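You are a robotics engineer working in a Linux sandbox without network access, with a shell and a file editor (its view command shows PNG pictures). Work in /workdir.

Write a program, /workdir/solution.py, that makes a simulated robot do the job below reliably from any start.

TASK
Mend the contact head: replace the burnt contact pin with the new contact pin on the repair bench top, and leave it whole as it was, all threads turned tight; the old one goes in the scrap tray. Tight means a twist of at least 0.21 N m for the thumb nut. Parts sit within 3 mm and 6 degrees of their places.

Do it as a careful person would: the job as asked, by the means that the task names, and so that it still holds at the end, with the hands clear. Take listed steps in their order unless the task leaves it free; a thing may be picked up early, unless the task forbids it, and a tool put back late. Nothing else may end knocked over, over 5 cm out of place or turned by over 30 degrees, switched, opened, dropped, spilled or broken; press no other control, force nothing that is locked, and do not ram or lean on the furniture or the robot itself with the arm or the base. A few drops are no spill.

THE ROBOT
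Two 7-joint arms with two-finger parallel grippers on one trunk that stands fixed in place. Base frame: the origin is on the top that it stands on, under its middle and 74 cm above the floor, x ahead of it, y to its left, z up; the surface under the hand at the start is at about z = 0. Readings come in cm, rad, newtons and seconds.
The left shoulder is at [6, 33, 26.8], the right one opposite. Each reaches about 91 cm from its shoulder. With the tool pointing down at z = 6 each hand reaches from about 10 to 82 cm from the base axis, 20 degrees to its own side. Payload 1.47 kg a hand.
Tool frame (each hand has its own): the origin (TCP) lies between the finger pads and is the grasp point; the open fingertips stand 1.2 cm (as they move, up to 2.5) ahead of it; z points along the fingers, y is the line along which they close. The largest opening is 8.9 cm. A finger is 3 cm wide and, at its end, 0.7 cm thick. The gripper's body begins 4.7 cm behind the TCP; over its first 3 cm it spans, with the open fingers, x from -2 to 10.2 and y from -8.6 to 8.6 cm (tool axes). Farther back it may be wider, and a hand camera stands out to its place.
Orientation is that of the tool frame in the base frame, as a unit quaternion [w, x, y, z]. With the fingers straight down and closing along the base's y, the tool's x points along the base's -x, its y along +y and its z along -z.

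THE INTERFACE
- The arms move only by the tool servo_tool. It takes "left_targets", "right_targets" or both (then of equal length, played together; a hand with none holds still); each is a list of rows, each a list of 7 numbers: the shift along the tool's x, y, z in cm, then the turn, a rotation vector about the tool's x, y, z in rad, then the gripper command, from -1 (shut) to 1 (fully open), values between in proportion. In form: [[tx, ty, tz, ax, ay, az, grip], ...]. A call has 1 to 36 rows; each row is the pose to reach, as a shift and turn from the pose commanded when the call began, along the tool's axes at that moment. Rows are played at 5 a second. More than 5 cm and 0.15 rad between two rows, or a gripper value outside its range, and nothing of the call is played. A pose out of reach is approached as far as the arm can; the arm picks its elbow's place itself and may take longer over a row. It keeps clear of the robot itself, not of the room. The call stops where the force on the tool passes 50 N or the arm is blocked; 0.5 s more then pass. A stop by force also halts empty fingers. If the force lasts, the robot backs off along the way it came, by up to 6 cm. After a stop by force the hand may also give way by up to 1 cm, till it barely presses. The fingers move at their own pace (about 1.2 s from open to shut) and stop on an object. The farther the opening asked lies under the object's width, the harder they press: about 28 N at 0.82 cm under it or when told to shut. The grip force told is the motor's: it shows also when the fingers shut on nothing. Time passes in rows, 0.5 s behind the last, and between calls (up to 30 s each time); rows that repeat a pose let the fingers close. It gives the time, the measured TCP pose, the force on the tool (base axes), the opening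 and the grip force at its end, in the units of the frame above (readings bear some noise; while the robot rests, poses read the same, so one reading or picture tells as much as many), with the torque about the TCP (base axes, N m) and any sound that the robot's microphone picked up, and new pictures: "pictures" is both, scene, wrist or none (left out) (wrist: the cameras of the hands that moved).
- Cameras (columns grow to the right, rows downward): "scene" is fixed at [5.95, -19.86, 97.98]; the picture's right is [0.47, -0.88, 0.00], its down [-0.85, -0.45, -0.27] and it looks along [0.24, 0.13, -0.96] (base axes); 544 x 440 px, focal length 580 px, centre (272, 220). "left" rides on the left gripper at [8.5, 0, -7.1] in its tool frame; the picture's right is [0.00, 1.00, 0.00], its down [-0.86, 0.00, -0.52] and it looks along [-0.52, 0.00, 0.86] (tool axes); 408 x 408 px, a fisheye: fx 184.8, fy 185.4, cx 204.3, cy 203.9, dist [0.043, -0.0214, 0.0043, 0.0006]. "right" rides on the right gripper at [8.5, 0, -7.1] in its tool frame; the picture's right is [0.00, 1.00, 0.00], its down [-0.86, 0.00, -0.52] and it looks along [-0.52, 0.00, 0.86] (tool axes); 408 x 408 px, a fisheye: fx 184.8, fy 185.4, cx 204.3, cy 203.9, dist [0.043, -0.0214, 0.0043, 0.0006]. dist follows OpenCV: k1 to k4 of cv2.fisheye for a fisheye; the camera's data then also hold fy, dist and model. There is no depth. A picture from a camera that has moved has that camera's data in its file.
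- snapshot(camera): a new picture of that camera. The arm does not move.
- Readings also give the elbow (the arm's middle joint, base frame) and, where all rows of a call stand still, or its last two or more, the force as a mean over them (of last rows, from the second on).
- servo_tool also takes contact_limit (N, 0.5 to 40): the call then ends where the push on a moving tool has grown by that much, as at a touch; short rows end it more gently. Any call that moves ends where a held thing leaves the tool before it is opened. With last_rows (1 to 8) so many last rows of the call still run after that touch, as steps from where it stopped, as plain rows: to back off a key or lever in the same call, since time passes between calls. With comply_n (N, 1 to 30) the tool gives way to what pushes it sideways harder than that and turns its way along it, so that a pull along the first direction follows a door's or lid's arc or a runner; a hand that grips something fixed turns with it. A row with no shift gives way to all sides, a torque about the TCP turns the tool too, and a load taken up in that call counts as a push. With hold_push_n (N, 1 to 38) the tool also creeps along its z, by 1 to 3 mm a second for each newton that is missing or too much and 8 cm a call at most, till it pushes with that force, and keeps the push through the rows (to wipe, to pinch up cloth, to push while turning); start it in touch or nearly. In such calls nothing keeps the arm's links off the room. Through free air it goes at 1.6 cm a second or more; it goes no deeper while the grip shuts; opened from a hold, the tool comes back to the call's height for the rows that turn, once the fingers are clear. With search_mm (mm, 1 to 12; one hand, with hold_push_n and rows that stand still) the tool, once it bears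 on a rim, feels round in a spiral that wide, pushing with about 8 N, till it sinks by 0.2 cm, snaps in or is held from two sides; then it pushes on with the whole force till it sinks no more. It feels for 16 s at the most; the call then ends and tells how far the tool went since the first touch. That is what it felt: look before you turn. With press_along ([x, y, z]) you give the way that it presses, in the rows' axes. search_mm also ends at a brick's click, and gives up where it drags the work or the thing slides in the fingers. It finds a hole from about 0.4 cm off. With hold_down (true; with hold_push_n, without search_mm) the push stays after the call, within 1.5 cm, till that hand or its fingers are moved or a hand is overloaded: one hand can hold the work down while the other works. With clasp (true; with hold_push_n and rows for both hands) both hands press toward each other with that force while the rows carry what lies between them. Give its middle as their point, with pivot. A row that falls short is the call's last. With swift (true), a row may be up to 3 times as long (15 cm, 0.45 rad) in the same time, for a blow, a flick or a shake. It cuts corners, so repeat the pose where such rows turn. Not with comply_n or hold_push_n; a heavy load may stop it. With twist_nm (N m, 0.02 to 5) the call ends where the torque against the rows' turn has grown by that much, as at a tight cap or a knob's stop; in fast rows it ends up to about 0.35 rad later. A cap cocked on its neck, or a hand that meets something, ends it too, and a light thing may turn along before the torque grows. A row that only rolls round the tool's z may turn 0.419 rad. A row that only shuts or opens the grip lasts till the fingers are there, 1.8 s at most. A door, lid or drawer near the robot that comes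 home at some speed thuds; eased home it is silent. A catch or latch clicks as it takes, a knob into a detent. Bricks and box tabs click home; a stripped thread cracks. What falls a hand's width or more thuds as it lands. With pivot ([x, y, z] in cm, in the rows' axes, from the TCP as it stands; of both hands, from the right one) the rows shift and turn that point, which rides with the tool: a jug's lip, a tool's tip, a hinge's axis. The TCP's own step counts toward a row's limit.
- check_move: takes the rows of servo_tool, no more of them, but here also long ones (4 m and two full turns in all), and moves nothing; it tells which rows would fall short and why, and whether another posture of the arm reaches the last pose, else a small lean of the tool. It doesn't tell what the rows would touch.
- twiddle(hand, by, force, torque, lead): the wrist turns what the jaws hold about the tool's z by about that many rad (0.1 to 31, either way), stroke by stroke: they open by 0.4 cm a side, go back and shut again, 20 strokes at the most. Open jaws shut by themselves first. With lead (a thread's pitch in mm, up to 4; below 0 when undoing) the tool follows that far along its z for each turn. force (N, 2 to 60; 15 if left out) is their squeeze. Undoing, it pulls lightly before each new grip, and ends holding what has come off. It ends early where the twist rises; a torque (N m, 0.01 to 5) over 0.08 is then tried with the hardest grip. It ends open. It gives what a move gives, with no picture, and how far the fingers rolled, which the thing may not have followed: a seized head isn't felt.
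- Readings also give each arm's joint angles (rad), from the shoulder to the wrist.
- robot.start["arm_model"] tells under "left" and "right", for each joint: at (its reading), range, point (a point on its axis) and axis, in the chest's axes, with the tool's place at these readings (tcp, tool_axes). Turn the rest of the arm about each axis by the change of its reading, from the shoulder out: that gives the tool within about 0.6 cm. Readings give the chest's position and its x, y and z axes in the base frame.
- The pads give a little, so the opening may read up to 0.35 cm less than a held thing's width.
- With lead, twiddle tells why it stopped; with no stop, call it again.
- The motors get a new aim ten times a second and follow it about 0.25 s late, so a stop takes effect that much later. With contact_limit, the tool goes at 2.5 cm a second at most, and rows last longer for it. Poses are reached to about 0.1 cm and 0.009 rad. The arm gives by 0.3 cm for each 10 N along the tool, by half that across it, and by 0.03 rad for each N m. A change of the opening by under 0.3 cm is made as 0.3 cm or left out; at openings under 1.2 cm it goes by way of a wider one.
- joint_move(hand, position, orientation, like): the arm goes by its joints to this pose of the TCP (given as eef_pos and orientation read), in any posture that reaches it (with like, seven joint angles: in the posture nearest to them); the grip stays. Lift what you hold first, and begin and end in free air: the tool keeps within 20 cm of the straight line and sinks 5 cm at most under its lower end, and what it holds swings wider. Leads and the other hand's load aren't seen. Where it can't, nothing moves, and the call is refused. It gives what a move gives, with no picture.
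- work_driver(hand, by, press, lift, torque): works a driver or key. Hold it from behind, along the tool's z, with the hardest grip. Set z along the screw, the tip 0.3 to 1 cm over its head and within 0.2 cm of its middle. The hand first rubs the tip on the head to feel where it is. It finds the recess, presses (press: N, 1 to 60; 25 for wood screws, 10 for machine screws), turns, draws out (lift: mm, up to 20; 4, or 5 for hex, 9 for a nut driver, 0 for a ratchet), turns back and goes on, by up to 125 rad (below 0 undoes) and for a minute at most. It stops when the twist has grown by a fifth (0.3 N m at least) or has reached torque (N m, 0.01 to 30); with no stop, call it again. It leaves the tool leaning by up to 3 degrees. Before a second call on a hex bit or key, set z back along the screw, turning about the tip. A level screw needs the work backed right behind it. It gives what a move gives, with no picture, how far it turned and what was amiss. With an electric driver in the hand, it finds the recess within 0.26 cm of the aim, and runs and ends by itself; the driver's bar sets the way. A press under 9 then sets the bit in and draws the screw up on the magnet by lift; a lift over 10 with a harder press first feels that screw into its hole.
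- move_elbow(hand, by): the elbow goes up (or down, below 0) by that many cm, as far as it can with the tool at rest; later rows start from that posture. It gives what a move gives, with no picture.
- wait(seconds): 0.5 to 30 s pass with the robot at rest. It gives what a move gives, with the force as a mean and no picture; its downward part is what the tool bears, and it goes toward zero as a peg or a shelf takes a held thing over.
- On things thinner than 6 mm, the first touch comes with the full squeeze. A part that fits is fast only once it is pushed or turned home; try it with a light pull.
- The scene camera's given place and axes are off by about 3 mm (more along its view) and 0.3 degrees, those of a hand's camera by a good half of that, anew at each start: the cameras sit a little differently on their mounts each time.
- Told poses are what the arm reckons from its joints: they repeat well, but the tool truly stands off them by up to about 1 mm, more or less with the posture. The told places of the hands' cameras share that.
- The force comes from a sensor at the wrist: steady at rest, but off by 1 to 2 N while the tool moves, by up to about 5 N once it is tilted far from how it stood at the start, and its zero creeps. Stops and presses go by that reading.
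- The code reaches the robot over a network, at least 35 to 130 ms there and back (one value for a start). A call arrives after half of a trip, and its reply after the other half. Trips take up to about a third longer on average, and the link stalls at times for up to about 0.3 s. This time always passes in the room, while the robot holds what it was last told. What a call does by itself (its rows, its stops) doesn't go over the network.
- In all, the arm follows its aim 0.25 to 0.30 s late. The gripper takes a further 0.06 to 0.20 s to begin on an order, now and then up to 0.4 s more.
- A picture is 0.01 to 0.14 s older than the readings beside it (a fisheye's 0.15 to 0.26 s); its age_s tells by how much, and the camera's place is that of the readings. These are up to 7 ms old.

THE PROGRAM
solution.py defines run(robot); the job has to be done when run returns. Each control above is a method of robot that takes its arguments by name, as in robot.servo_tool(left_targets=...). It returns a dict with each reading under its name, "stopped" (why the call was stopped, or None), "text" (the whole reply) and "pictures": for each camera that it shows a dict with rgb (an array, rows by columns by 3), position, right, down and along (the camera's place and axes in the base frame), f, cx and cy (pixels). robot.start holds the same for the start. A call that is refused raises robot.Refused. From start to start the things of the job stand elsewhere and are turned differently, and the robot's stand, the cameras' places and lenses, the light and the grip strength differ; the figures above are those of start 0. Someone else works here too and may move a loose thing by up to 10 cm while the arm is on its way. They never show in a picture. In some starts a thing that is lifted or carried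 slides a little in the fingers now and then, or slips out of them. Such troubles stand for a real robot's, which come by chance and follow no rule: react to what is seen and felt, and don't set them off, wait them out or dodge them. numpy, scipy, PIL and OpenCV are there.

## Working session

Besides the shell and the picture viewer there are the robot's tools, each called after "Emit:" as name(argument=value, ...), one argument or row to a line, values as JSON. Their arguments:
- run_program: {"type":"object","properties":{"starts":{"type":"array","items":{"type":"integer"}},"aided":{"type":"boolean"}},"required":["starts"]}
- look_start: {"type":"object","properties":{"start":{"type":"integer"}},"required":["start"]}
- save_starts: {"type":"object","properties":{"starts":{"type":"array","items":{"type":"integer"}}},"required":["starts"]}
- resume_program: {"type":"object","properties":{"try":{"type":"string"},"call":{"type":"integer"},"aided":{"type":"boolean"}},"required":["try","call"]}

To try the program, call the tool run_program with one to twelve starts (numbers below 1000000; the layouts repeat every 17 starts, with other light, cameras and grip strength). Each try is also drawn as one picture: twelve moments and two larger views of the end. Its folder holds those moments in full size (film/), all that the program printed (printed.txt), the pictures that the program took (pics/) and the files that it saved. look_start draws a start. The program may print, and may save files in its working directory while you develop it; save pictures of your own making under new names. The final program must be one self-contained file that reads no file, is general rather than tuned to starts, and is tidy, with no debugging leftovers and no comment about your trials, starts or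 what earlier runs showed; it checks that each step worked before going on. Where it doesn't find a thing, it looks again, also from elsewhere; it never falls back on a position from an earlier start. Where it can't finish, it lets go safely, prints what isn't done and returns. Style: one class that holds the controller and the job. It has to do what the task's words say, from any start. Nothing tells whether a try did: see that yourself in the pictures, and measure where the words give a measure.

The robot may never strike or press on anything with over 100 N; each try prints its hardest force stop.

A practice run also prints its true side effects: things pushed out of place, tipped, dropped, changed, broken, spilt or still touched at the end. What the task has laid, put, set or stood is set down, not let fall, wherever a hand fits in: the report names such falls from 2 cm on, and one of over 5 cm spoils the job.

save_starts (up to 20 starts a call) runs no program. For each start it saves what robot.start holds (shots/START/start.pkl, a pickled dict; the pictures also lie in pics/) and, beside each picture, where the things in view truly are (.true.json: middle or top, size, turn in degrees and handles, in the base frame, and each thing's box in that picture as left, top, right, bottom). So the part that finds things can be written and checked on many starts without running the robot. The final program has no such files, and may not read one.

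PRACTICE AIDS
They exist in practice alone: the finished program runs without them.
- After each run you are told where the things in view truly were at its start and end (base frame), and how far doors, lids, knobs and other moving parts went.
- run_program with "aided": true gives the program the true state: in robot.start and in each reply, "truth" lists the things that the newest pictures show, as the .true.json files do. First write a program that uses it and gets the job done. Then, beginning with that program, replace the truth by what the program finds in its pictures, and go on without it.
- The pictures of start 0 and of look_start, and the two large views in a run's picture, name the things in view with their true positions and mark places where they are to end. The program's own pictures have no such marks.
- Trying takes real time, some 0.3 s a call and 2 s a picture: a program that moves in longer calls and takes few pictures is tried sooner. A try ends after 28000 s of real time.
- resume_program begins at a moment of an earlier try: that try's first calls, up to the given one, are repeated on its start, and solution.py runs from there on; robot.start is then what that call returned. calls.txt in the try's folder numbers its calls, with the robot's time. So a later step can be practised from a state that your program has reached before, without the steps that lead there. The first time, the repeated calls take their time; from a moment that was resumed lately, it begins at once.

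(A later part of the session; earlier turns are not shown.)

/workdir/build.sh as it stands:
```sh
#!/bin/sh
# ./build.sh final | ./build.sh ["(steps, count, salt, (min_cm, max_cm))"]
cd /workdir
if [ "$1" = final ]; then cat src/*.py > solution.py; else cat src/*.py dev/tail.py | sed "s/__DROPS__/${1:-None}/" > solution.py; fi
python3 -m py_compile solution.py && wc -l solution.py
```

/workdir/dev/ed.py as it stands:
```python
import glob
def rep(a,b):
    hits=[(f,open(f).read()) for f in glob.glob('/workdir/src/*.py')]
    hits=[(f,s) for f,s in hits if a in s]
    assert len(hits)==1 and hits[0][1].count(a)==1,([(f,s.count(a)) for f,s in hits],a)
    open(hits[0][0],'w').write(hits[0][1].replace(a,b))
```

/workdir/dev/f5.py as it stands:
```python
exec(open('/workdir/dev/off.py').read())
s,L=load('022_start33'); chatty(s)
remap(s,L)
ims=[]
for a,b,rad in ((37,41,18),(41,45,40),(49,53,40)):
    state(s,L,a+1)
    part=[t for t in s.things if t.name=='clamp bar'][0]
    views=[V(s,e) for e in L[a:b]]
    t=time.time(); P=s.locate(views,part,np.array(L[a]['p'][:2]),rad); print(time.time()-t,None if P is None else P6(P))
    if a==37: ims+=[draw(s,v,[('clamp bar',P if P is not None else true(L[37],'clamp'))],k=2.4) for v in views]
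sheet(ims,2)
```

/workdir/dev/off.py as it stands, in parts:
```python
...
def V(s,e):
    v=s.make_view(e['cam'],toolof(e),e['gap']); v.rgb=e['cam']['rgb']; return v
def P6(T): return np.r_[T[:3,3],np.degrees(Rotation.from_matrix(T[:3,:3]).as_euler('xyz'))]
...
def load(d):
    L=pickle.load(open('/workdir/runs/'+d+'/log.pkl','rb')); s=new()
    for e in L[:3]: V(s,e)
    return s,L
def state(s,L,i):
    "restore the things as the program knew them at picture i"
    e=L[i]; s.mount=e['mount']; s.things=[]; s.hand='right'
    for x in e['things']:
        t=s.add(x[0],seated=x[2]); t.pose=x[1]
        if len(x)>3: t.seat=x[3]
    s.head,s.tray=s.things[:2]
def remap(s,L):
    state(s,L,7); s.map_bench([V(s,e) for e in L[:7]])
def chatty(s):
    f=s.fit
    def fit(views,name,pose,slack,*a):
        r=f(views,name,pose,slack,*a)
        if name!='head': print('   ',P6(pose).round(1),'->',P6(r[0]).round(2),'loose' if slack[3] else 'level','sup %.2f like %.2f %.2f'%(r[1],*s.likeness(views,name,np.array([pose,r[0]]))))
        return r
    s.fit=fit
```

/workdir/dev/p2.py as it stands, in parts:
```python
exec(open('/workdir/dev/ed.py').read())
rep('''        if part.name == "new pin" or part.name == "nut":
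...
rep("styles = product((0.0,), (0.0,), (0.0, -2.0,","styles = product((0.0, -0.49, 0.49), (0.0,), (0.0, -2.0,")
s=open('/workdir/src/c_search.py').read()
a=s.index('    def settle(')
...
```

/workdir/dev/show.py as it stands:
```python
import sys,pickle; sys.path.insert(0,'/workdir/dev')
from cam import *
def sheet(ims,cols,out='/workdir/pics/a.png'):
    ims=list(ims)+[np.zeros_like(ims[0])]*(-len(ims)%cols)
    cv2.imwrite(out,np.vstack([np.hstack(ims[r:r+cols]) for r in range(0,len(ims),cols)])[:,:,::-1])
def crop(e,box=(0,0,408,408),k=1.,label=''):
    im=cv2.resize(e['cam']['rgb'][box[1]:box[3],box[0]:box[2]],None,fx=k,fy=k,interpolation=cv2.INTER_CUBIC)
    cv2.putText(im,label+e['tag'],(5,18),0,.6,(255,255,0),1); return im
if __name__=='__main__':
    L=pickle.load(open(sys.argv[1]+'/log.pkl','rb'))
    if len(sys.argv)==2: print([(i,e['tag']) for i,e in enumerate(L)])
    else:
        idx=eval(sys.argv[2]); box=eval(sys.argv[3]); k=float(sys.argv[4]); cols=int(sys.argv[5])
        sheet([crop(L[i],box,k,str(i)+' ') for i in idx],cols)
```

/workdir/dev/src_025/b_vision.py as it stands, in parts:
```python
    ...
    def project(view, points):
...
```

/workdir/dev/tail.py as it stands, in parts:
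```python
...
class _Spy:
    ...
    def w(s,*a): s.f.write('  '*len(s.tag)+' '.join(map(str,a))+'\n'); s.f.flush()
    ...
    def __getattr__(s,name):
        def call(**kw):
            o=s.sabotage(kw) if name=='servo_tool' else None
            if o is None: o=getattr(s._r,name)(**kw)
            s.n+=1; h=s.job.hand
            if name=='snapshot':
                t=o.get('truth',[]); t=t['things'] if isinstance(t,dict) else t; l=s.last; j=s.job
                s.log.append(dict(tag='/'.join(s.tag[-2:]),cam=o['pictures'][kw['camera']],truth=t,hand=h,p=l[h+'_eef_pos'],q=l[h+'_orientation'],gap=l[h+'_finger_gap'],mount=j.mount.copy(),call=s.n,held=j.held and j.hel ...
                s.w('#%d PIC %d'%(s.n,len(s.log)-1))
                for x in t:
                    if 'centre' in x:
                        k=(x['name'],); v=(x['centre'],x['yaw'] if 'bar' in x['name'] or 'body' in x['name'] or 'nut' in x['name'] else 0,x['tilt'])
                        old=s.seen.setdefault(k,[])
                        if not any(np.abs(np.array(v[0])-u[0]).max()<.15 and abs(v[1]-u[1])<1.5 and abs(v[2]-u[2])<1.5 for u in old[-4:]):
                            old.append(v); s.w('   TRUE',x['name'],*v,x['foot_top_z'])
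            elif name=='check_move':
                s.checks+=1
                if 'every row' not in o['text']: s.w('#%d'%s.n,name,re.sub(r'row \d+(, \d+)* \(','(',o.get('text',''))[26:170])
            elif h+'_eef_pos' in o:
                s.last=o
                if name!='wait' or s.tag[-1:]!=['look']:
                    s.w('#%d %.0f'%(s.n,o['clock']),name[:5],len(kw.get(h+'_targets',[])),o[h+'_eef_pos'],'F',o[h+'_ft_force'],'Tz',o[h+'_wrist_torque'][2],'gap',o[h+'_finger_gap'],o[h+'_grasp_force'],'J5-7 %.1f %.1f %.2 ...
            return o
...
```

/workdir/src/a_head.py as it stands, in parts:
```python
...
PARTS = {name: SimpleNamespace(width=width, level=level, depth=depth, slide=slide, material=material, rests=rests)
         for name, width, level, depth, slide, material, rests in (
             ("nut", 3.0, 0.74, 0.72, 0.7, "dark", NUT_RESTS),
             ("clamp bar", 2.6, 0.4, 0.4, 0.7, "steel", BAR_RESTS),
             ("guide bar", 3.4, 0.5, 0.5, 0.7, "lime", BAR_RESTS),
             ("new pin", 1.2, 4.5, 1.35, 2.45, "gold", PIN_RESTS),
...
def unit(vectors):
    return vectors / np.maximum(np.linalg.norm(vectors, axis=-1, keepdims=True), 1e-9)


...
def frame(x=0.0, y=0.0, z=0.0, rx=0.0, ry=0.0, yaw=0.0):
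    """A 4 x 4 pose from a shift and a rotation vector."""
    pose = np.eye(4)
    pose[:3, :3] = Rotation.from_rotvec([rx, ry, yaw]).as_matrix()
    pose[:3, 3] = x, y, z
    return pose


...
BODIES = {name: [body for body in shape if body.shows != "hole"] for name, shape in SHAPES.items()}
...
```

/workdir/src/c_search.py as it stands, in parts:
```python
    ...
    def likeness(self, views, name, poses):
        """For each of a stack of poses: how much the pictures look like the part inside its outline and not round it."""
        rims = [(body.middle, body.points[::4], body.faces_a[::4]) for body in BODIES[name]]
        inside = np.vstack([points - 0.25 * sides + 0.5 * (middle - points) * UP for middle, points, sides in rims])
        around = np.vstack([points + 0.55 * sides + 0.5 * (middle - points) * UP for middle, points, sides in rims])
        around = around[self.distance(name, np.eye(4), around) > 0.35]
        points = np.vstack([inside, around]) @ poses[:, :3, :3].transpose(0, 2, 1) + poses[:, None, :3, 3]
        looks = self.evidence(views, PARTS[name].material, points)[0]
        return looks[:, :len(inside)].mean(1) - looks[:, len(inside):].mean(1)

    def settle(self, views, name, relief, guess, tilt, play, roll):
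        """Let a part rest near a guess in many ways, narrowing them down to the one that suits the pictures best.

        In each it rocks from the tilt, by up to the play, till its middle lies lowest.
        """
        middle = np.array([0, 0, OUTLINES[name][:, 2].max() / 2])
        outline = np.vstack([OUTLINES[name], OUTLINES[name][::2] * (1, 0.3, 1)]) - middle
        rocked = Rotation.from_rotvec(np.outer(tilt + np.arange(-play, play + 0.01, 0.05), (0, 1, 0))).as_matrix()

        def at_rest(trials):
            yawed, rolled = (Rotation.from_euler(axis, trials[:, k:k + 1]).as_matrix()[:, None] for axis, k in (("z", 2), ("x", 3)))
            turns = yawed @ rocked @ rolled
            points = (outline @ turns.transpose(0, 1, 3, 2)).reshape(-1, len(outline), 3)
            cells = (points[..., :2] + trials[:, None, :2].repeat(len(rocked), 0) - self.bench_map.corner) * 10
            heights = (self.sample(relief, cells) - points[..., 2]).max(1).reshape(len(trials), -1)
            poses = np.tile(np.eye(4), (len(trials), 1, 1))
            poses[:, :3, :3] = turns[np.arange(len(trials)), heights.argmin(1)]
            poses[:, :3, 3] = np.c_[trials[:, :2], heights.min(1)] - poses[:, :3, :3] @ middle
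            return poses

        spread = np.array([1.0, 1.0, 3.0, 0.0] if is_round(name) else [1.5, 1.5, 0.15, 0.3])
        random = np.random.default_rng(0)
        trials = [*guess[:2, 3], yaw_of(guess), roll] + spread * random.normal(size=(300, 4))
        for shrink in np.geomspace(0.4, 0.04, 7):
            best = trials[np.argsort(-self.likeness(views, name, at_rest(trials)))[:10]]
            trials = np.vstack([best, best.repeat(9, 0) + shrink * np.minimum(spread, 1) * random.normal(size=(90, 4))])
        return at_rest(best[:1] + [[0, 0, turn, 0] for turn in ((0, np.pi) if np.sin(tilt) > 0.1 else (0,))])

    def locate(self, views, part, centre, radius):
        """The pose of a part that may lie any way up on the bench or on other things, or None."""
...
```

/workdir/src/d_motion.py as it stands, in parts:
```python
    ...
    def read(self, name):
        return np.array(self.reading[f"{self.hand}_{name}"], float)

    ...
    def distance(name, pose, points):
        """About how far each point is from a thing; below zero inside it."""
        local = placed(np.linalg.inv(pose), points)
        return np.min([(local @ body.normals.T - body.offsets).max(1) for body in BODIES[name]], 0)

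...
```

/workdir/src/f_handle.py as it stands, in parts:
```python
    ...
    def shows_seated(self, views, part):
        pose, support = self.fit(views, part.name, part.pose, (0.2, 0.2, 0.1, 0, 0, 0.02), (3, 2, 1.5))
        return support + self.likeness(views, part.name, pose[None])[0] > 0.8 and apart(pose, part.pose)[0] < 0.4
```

View /workdir/pics/a.png

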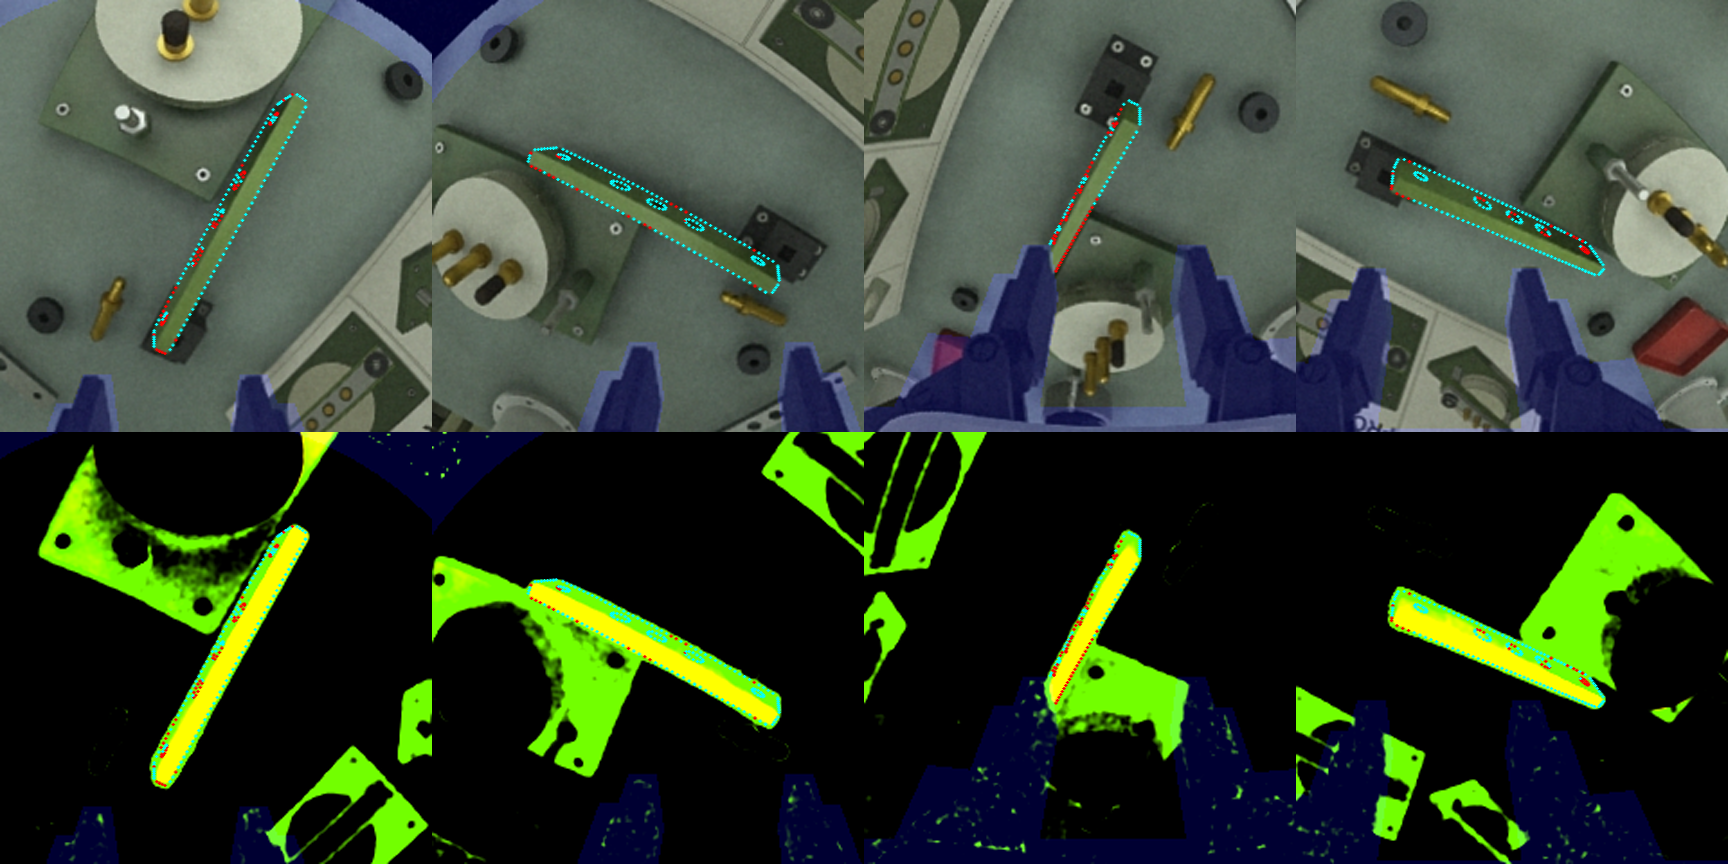

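```bash
cd /workdir && cat dev/f1.py && cat > /tmp/e.py <<'E'
exec(open('/workdir/dev/ed.py').read())
s=open('/workdir/src/c_search.py').read()
a=s.index('        rims = [(body.middle'); b=s.index('    def settle(')
rep(s[a:b],'''        edges = np.vstack([np.c_[body.points, body.faces_a, body.faces_b] for body in BODIES[name]])
        outside = self.distance(name, np.eye(4), edges[:, :3] + 0.3 * (edges[:, 3:6] + edges[:, 6:])) > 0.2
        points, faces_a, faces_b = np.hsplit(edges[outside], 3)
        spread = np.arange(len(points))[:, None] % 5 / 4
        sums = np.zeros((2, 2, len(poses)))
        for view in views:
            sight = points - (view.position - poses[:, None, :3, 3]) @ poses[:, :3, :3]
            which, edge = np.nonzero((sight * faces_a).sum(2) * (sight * faces_b).sum(2) < 0)
            across = unit(np.cross(np.cross(faces_a, faces_b)[edge], sight[which, edge]))
            across *= np.sign((across * (faces_a + faces_b)[edge]).sum(1, keepdims=True))
            for total, step in zip(sums, (-0.2 - 0.2 * spread, 0.35 + 0.5 * spread)):
                spots = np.einsum("nij,nj->ni", poses[which, :3, :3], points[edge] + step[edge] * across) + poses[which, :3, 3]
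                pixels = self.project(view, spots).T[::-1]
                seen = map_coordinates(view.mask, pixels, order=0)
                looks = seen * map_coordinates(view.classes[PARTS[name].material], pixels, order=1)
                total += [np.bincount(which, weights, len(poses)) for weights in (looks, seen)]
        inside, around = sums[:, 0] / np.maximum(sums[:, 1], 0.5 * np.bincount(which, minlength=len(poses)) + 1)
        return inside - around

''')
E
python3 /tmp/e.py && cat > dev/f6.py <<'E'
exec(open('/workdir/dev/off.py').read())
s,L=load('025_start24'); chatty(s)
remap(s,L)
state(s,L,15)
views=[V(s,e) for e in L[14:18]]
[t for t in s.things if t.name=='guide bar'][0].lost=True
for nm,rad in (('new pin',8),('guide bar',18)):
    part=[t for t in s.things if t.name==nm][0]
    t=time.time(); P=s.locate(views,part,part.pose[:2,3],rad); print(time.time()-t,None if P is None else P6(P))
    if P is not None: part.pose=P
E
python3 dev/f6.py
```

```text
exec(open('/workdir/dev/off.py').read())
s,L=load('019_start13'); chatty(s)
remap(s,L); state(s,L,38)
part=[t for t in s.things if t.name=='guide bar'][0]; part.seat=frame(0,0,5.6)
views=[V(s,e) for e in L[37:40]]
t=time.time(); P=s.locate(views,part,np.array(L[37]['p'][:2]),18); print(time.time()-t,P6(P))
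ims=[draw(s,v,[('guide bar',true(L[37],'guide'))],k=2.4) for v in views]
s,L=load('015_start0'); chatty(s); remap(s,L); state(s,L,58)
part=[t for t in s.things if t.name=='nut' and not t.seated][0]; part.seat=frame(7.6,0,7.4)
views=[V(s,e) for e in L[58:61]]
t=time.time(); P=s.locate(views,part,np.array(L[58]['p'][:2]),18); print(time.time()-t,P6(P),[x for x in L[58]['truth'] if 'nut' in x['name']])
ims+=[draw(s,v,[('nut',P)],k=6,size=80) for v in views]
sheet(ims,3)
    [  33.9  -21.2    1.  -180.    85.7  136.1] -> [  33.89  -21.27    1.04 -180.     85.75  136.14] level sup 0.73 like 0.85 0.84
    [ 33.9 -21.3   1.  180.   85.7 136.8] -> [ 33.88 -21.27   1.04 180.    85.75 136.14] level sup 0.73 like 0.85 0.84
    [ 33.9 -21.2   1.  180.   85.7 135.8] -> [  33.89  -21.27    1.04 -180.     85.75  136.13] level sup 0.73 like 0.85 0.84
    [  33.9  -21.3    1.  -180.    85.7  137.2] -> [  33.88  -21.27    1.04 -180.     85.75  136.14] level sup 0.73 like 0.84 0.84
    [ 38.3 -25.4   1.  180.   85.7 -43.2] -> [ 38.27 -25.36   1.02 180.    85.75 -41.51] level sup 0.39 like 0.69 0.68
    [ 38.3 -25.5   1.  180.   85.7 -44.2] -> [  38.26  -25.34    1.02 -180.     85.75  -41.16] level sup 0.40 like 0.69 0.68
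    [ 38.3 -25.4   1.  180.   85.7 -43.9] -> [ 38.26 -25.35   1.02 180.    85.75 -41.44] level sup 0.40 like 0.69 0.68
    [ 38.4 -25.4   1.  180.   85.7 -42.8] -> [ 38.26 -25.34   1.02 180.    85.75 -41.24] level sup 0.41 like 0.69 0.68
    [ 34.2 -21.8   1.  180.   85.7 139.5] -> [  33.89  -21.27    1.04 -180.     85.75  136.16] level sup 0.73 like 0.56 0.84
    [  38.9  -25.8    1.  -180.    85.7  -40.5] -> [ 38.87 -25.92   1.01 180.    85.75 -42.05] level sup 0.37 like 0.56 0.56
6.1908488273620605 [  33.885  -21.265    1.035 -180.      85.748  136.136]
    [ 31.3 -13.2   3.   84.5   8.6 134.7] -> [ 31.26 -13.38   2.93  89.69   7.19 135.28] loose sup 0.76 like 0.70 0.68
    [ 31.3 -13.2   3.   85.6   8.6 134.7] -> [ 31.26 -13.38   2.93  89.69   7.19 135.28] loose sup 0.76 like 0.70 0.67
    [ 32.6 -14.5   3.1  86.2   8.6 134.6] -> [ 32.36 -14.49   3.15  89.75   6.8  135.39] loose sup 0.52 like 0.54 0.54
    [ 33.2 -15.2   3.3  85.6   8.6 134.9] -> [ 33.26 -15.39   3.26  89.9    6.34 135.26] loose sup 0.54 like 0.52 0.51
    [ 31.9 -13.    2.8  59.    8.6 133.9] -> [ 31.85 -13.01   2.92  61.71   6.59 135.56] loose sup 0.48 like 0.51 0.52
    [ 31.7 -12.8   2.6  51.7   8.6 134.5] -> [ 31.63 -12.81   2.92  62.09   6.78 135.7 ] loose sup 0.52 like 0.46 0.51
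    [ 28.8 -11.5   3.3 100.5   0.  138.2] -> [ 29.03 -11.56   3.1   90.72   2.75 137.76] loose sup 0.41 like 0.44 0.47
    [ 34.3 -15.8   3.2  69.4   8.6 134.6] -> [ 34.43 -15.94   3.39  74.02   6.04 135.81] loose sup 0.42 like 0.43 0.43
    [ 35.4 -16.7   3.4  64.4  11.5 133.6] -> [ 35.34 -16.83   3.56  74.23   6.64 135.66] loose sup 0.39 like 0.35 0.40
    [ 29.2 -10.3   1.5  63.6   0.  134.6] -> [ 29.21 -10.66   2.07  62.42   0.35 133.19] loose sup 0.32 like 0.33 0.35
6.393096446990967 [ 31.257 -13.384   2.93   89.691   7.194 135.285]
```

```bash
cd /workdir && python3 dev/f1.py | awk '!/^    /{print} /^    /{n++; if(n%10<3&&n%10>0)print}' ; python3 dev/f5.py | awk '!/^    /{print} /^    /{n++; if(n%10<3&&n%10>0)print}'; cat > dev/f7.py <<'E'
exec(open('/workdir/dev/off.py').read())
for k in (17,18,19,20,23,26,27,28,29):
    s,L=load('025_start%d'%k); out=[]
    idx=[i for i,e in enumerate(L) if e['tag'].startswith('refit')]
    for j,nm in enumerate(('new pin','guide bar','clamp bar')):
        a=idx[2*j]; state(s,L,a+2); views=[V(s,e) for e in L[a:a+2]]
        p=[t for t in s.things if t.name==nm][0]
        P,sup=s.fit(views,nm,p.pose,(0.2, 0.2, 0.1, 0, 0, 0.02), (3, 2, 1.5))
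        # the same test before the part was there
        out.append('%s %.2f/%.2f'%(nm[:3],sup,s.likeness(views,nm,P[None])[0]))
        if j<2:
            nx=('guide bar','clamp bar')[j]; q=[t for t in s.things if t.name==nx][0]
            P,sup=s.fit(views,nx,s.head.pose@q.seat,(0.2, 0.2, 0.1, 0, 0, 0.02), (3, 2, 1.5)); out.append('(no %.2f/%.2f)'%(sup,s.likeness(views,nx,P[None])[0]))
    state(s,L,len(L)-1); views=[V(s,e) for e in L[-3:]]
    for p in s.things:
        if p.name in('nut','clamp bar'):
            P,sup=s.fit(views,p.name,p.pose,(0.2, 0.2, 0.1, 0, 0, 0.02), (3, 2, 1.5)); out.append('%s %.2f/%.2f'%(p.name[:3],sup,s.likeness(views,p.name,P[None])[0]))
    i=[i for i,e in enumerate(L) if e['tag'].startswith('scrap')][-1]; state(s,L,i); p=[t for t in s.things if t.name=='burnt pin'][0]
    out.append('burnt %.2f (off %.2f)'%tuple(s.likeness([V(s,L[i])],p.name,np.array([p.pose,frame(2,1)@p.pose]))))
    print(k,*out)
E
python3 dev/f7.py
```

```text
    [ 18.2  -5.7   0.    0.    0.  140.1] -> [ 18.12  -5.7   -0.03   0.     0.   140.09] level sup 0.84 like 0.90 0.91
    [ 18.1  -6.1   1.8 145.3   0.  139.2] -> [ 18.1   -5.74   1.02 171.21  -0.23 140.08] loose sup 0.80 like 0.81 0.92
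5.426455974578857 [ 18.12   -5.705  -0.03    0.      0.    140.092]
    [  35.   -34.3    1.5 -180.    -0.   127.3] -> [ 34.98 -34.33   1.47 180.    -0.   125.59] level sup 0.99 like 0.89 0.89
    [  35.   -34.3    0.     0.     0.  -169.7] -> [  34.98  -34.33   -0.04    0.      0.   -169.8 ] level sup 0.69 like 0.80 0.79
5.857273817062378 [ 34.976 -34.33    1.472 180.     -0.    125.585] [{'name': 'thumb nut', 'centre': [13.3, -6.4, 0.8], 'size': [3.0, 3.0, 1.5], 'yaw': -83.0, 'tilt': 0, 'foot_top_z': [0.0, 1.5]}, {'name': 'thumb nut', 'centre': [34.8, -34.4, 0.8], 'size': [3.0, 3.0, 1.5], 'yaw': -179.0, 'tilt': 180, 'foot_top_z': [0.0, 1.5]}]
    [26.1  3.5  4.6 39.  25.8 39. ] -> [25.91  3.33  4.81 39.16 26.43 38.75] loose sup 0.65 like 0.85 0.86
    [26.   3.5  4.6 39.8 25.8 39. ] -> [25.91  3.33  4.81 39.17 26.43 38.75] loose sup 0.65 like 0.85 0.86
12.333899974822998 [25.864  3.307  4.392 18.335 26.235 38.648]
    [25.9  3.4  5.1 47.5 28.6 39. ] -> [25.82  3.34  4.71 39.69 27.24 38.64] loose sup 0.80 like 0.83 0.82
    [25.9  3.4  5.1 50.3 28.6 38.3] -> [25.83  3.34  4.72 40.05 27.24 38.63] loose sup 0.80 like 0.83 0.83
18.398749589920044 [25.823  3.338  4.709 39.693 27.242 38.638]
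    [26.2  3.2  4.6 -9.  28.6 40.5] -> [25.86  3.1   4.66  2.67 26.78 39.11] loose sup 0.84 like 0.85 0.73
    [25.8  3.   5.7 74.2 31.5 41.8] -> [25.74  3.38  4.71 41.05 26.59 38.95] loose sup 0.84 like 0.72 0.70
15.541484832763672 [25.863  3.104  4.663  2.671 26.775 39.11 ]
17 new 0.77/0.83 (no 0.26/-0.02) gui 0.81/0.71 (no 0.45/-0.25) cla 0.67/0.53 nut 0.73/0.88 nut 0.78/0.84 cla 0.70/0.41 burnt 0.79 (off -0.17)
18 new 0.66/0.83 (no 0.21/-0.02) gui 0.81/0.69 (no 0.43/-0.26) cla 0.58/0.55 nut 0.73/0.85 nut 0.70/0.85 cla 0.69/0.42 burnt 0.77 (off -0.16)
19 new 0.83/0.83 (no 0.23/-0.03) gui 0.81/0.76 (no 0.50/-0.20) cla 0.89/0.54 nut 0.77/0.88 nut 0.73/0.93 cla 0.53/0.32 burnt 0.73 (off -0.08)
20 new 0.80/0.83 (no 0.22/-0.02) gui 0.82/0.76 (no 0.31/-0.21) cla 0.84/0.51 nut 0.77/0.89 nut 0.71/0.93 cla 0.52/0.34 burnt 0.81 (off -0.13)
23 new 0.75/0.83 (no 0.25/-0.03) gui 0.85/0.78 (no 0.48/-0.20) cla 0.87/0.54 nut 0.75/0.89 nut 0.74/0.90 cla 0.48/0.32 burnt 0.74 (off -0.07)
26 new 0.76/0.82 (no 0.16/-0.02) gui 0.85/0.69 (no 0.39/-0.25) cla 0.66/0.50 nut 0.77/0.88 nut 0.78/0.90 cla 0.70/0.41 burnt 0.75 (off -0.16)
27 new 0.80/0.84 (no 0.17/-0.02) gui 0.88/0.70 (no 0.43/-0.25) cla 0.71/0.48 nut 0.76/0.87 nut 0.76/0.88 cla 0.70/0.40 burnt 0.80 (off -0.15)
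28 new 0.71/0.85 (no 0.28/0.02) gui 0.80/0.74 (no 0.42/-0.25) cla 0.69/0.51 nut 0.74/0.84 nut 0.68/0.90 cla 0.71/0.39 burnt 0.80 (off -0.10)
29 new 0.71/0.83 (no 0.18/-0.02) gui 0.82/0.71 (no 0.43/-0.25) cla 0.54/0.55 nut 0.77/0.89 nut 0.75/0.86 cla 0.71/0.40 burnt 0.75 (off -0.16)sol:597: UserWarning: Gimbal lock detected. Setting third angle to zero since it is not possible to uniquely determine all angles.
```

```bash
cd /workdir && cat > /tmp/e.py <<'E'
exec(open('/workdir/dev/ed.py').read())
rep("pose[None])[0] > 0.8 and apart","pose[None])[0] > 0.6 and apart")
s=open('/workdir/dev/tail.py').read()
s=s.replace("            if o is None: o=getattr(s._r,name)(**kw)\n","""            try:
                if o is None: o=getattr(s._r,name)(**kw)
            except s.Refused as e: s.w('REFUSED',name,e); print('REFUSED',name,e); raise
""")
open('/workdir/dev/tail.py','w').write(s)
E
python3 /tmp/e.py; ./build.sh "([0,1,2,3,4,5,6,7,8,9],2,1,(3,35))"
```

```text
1570 solution.py
```

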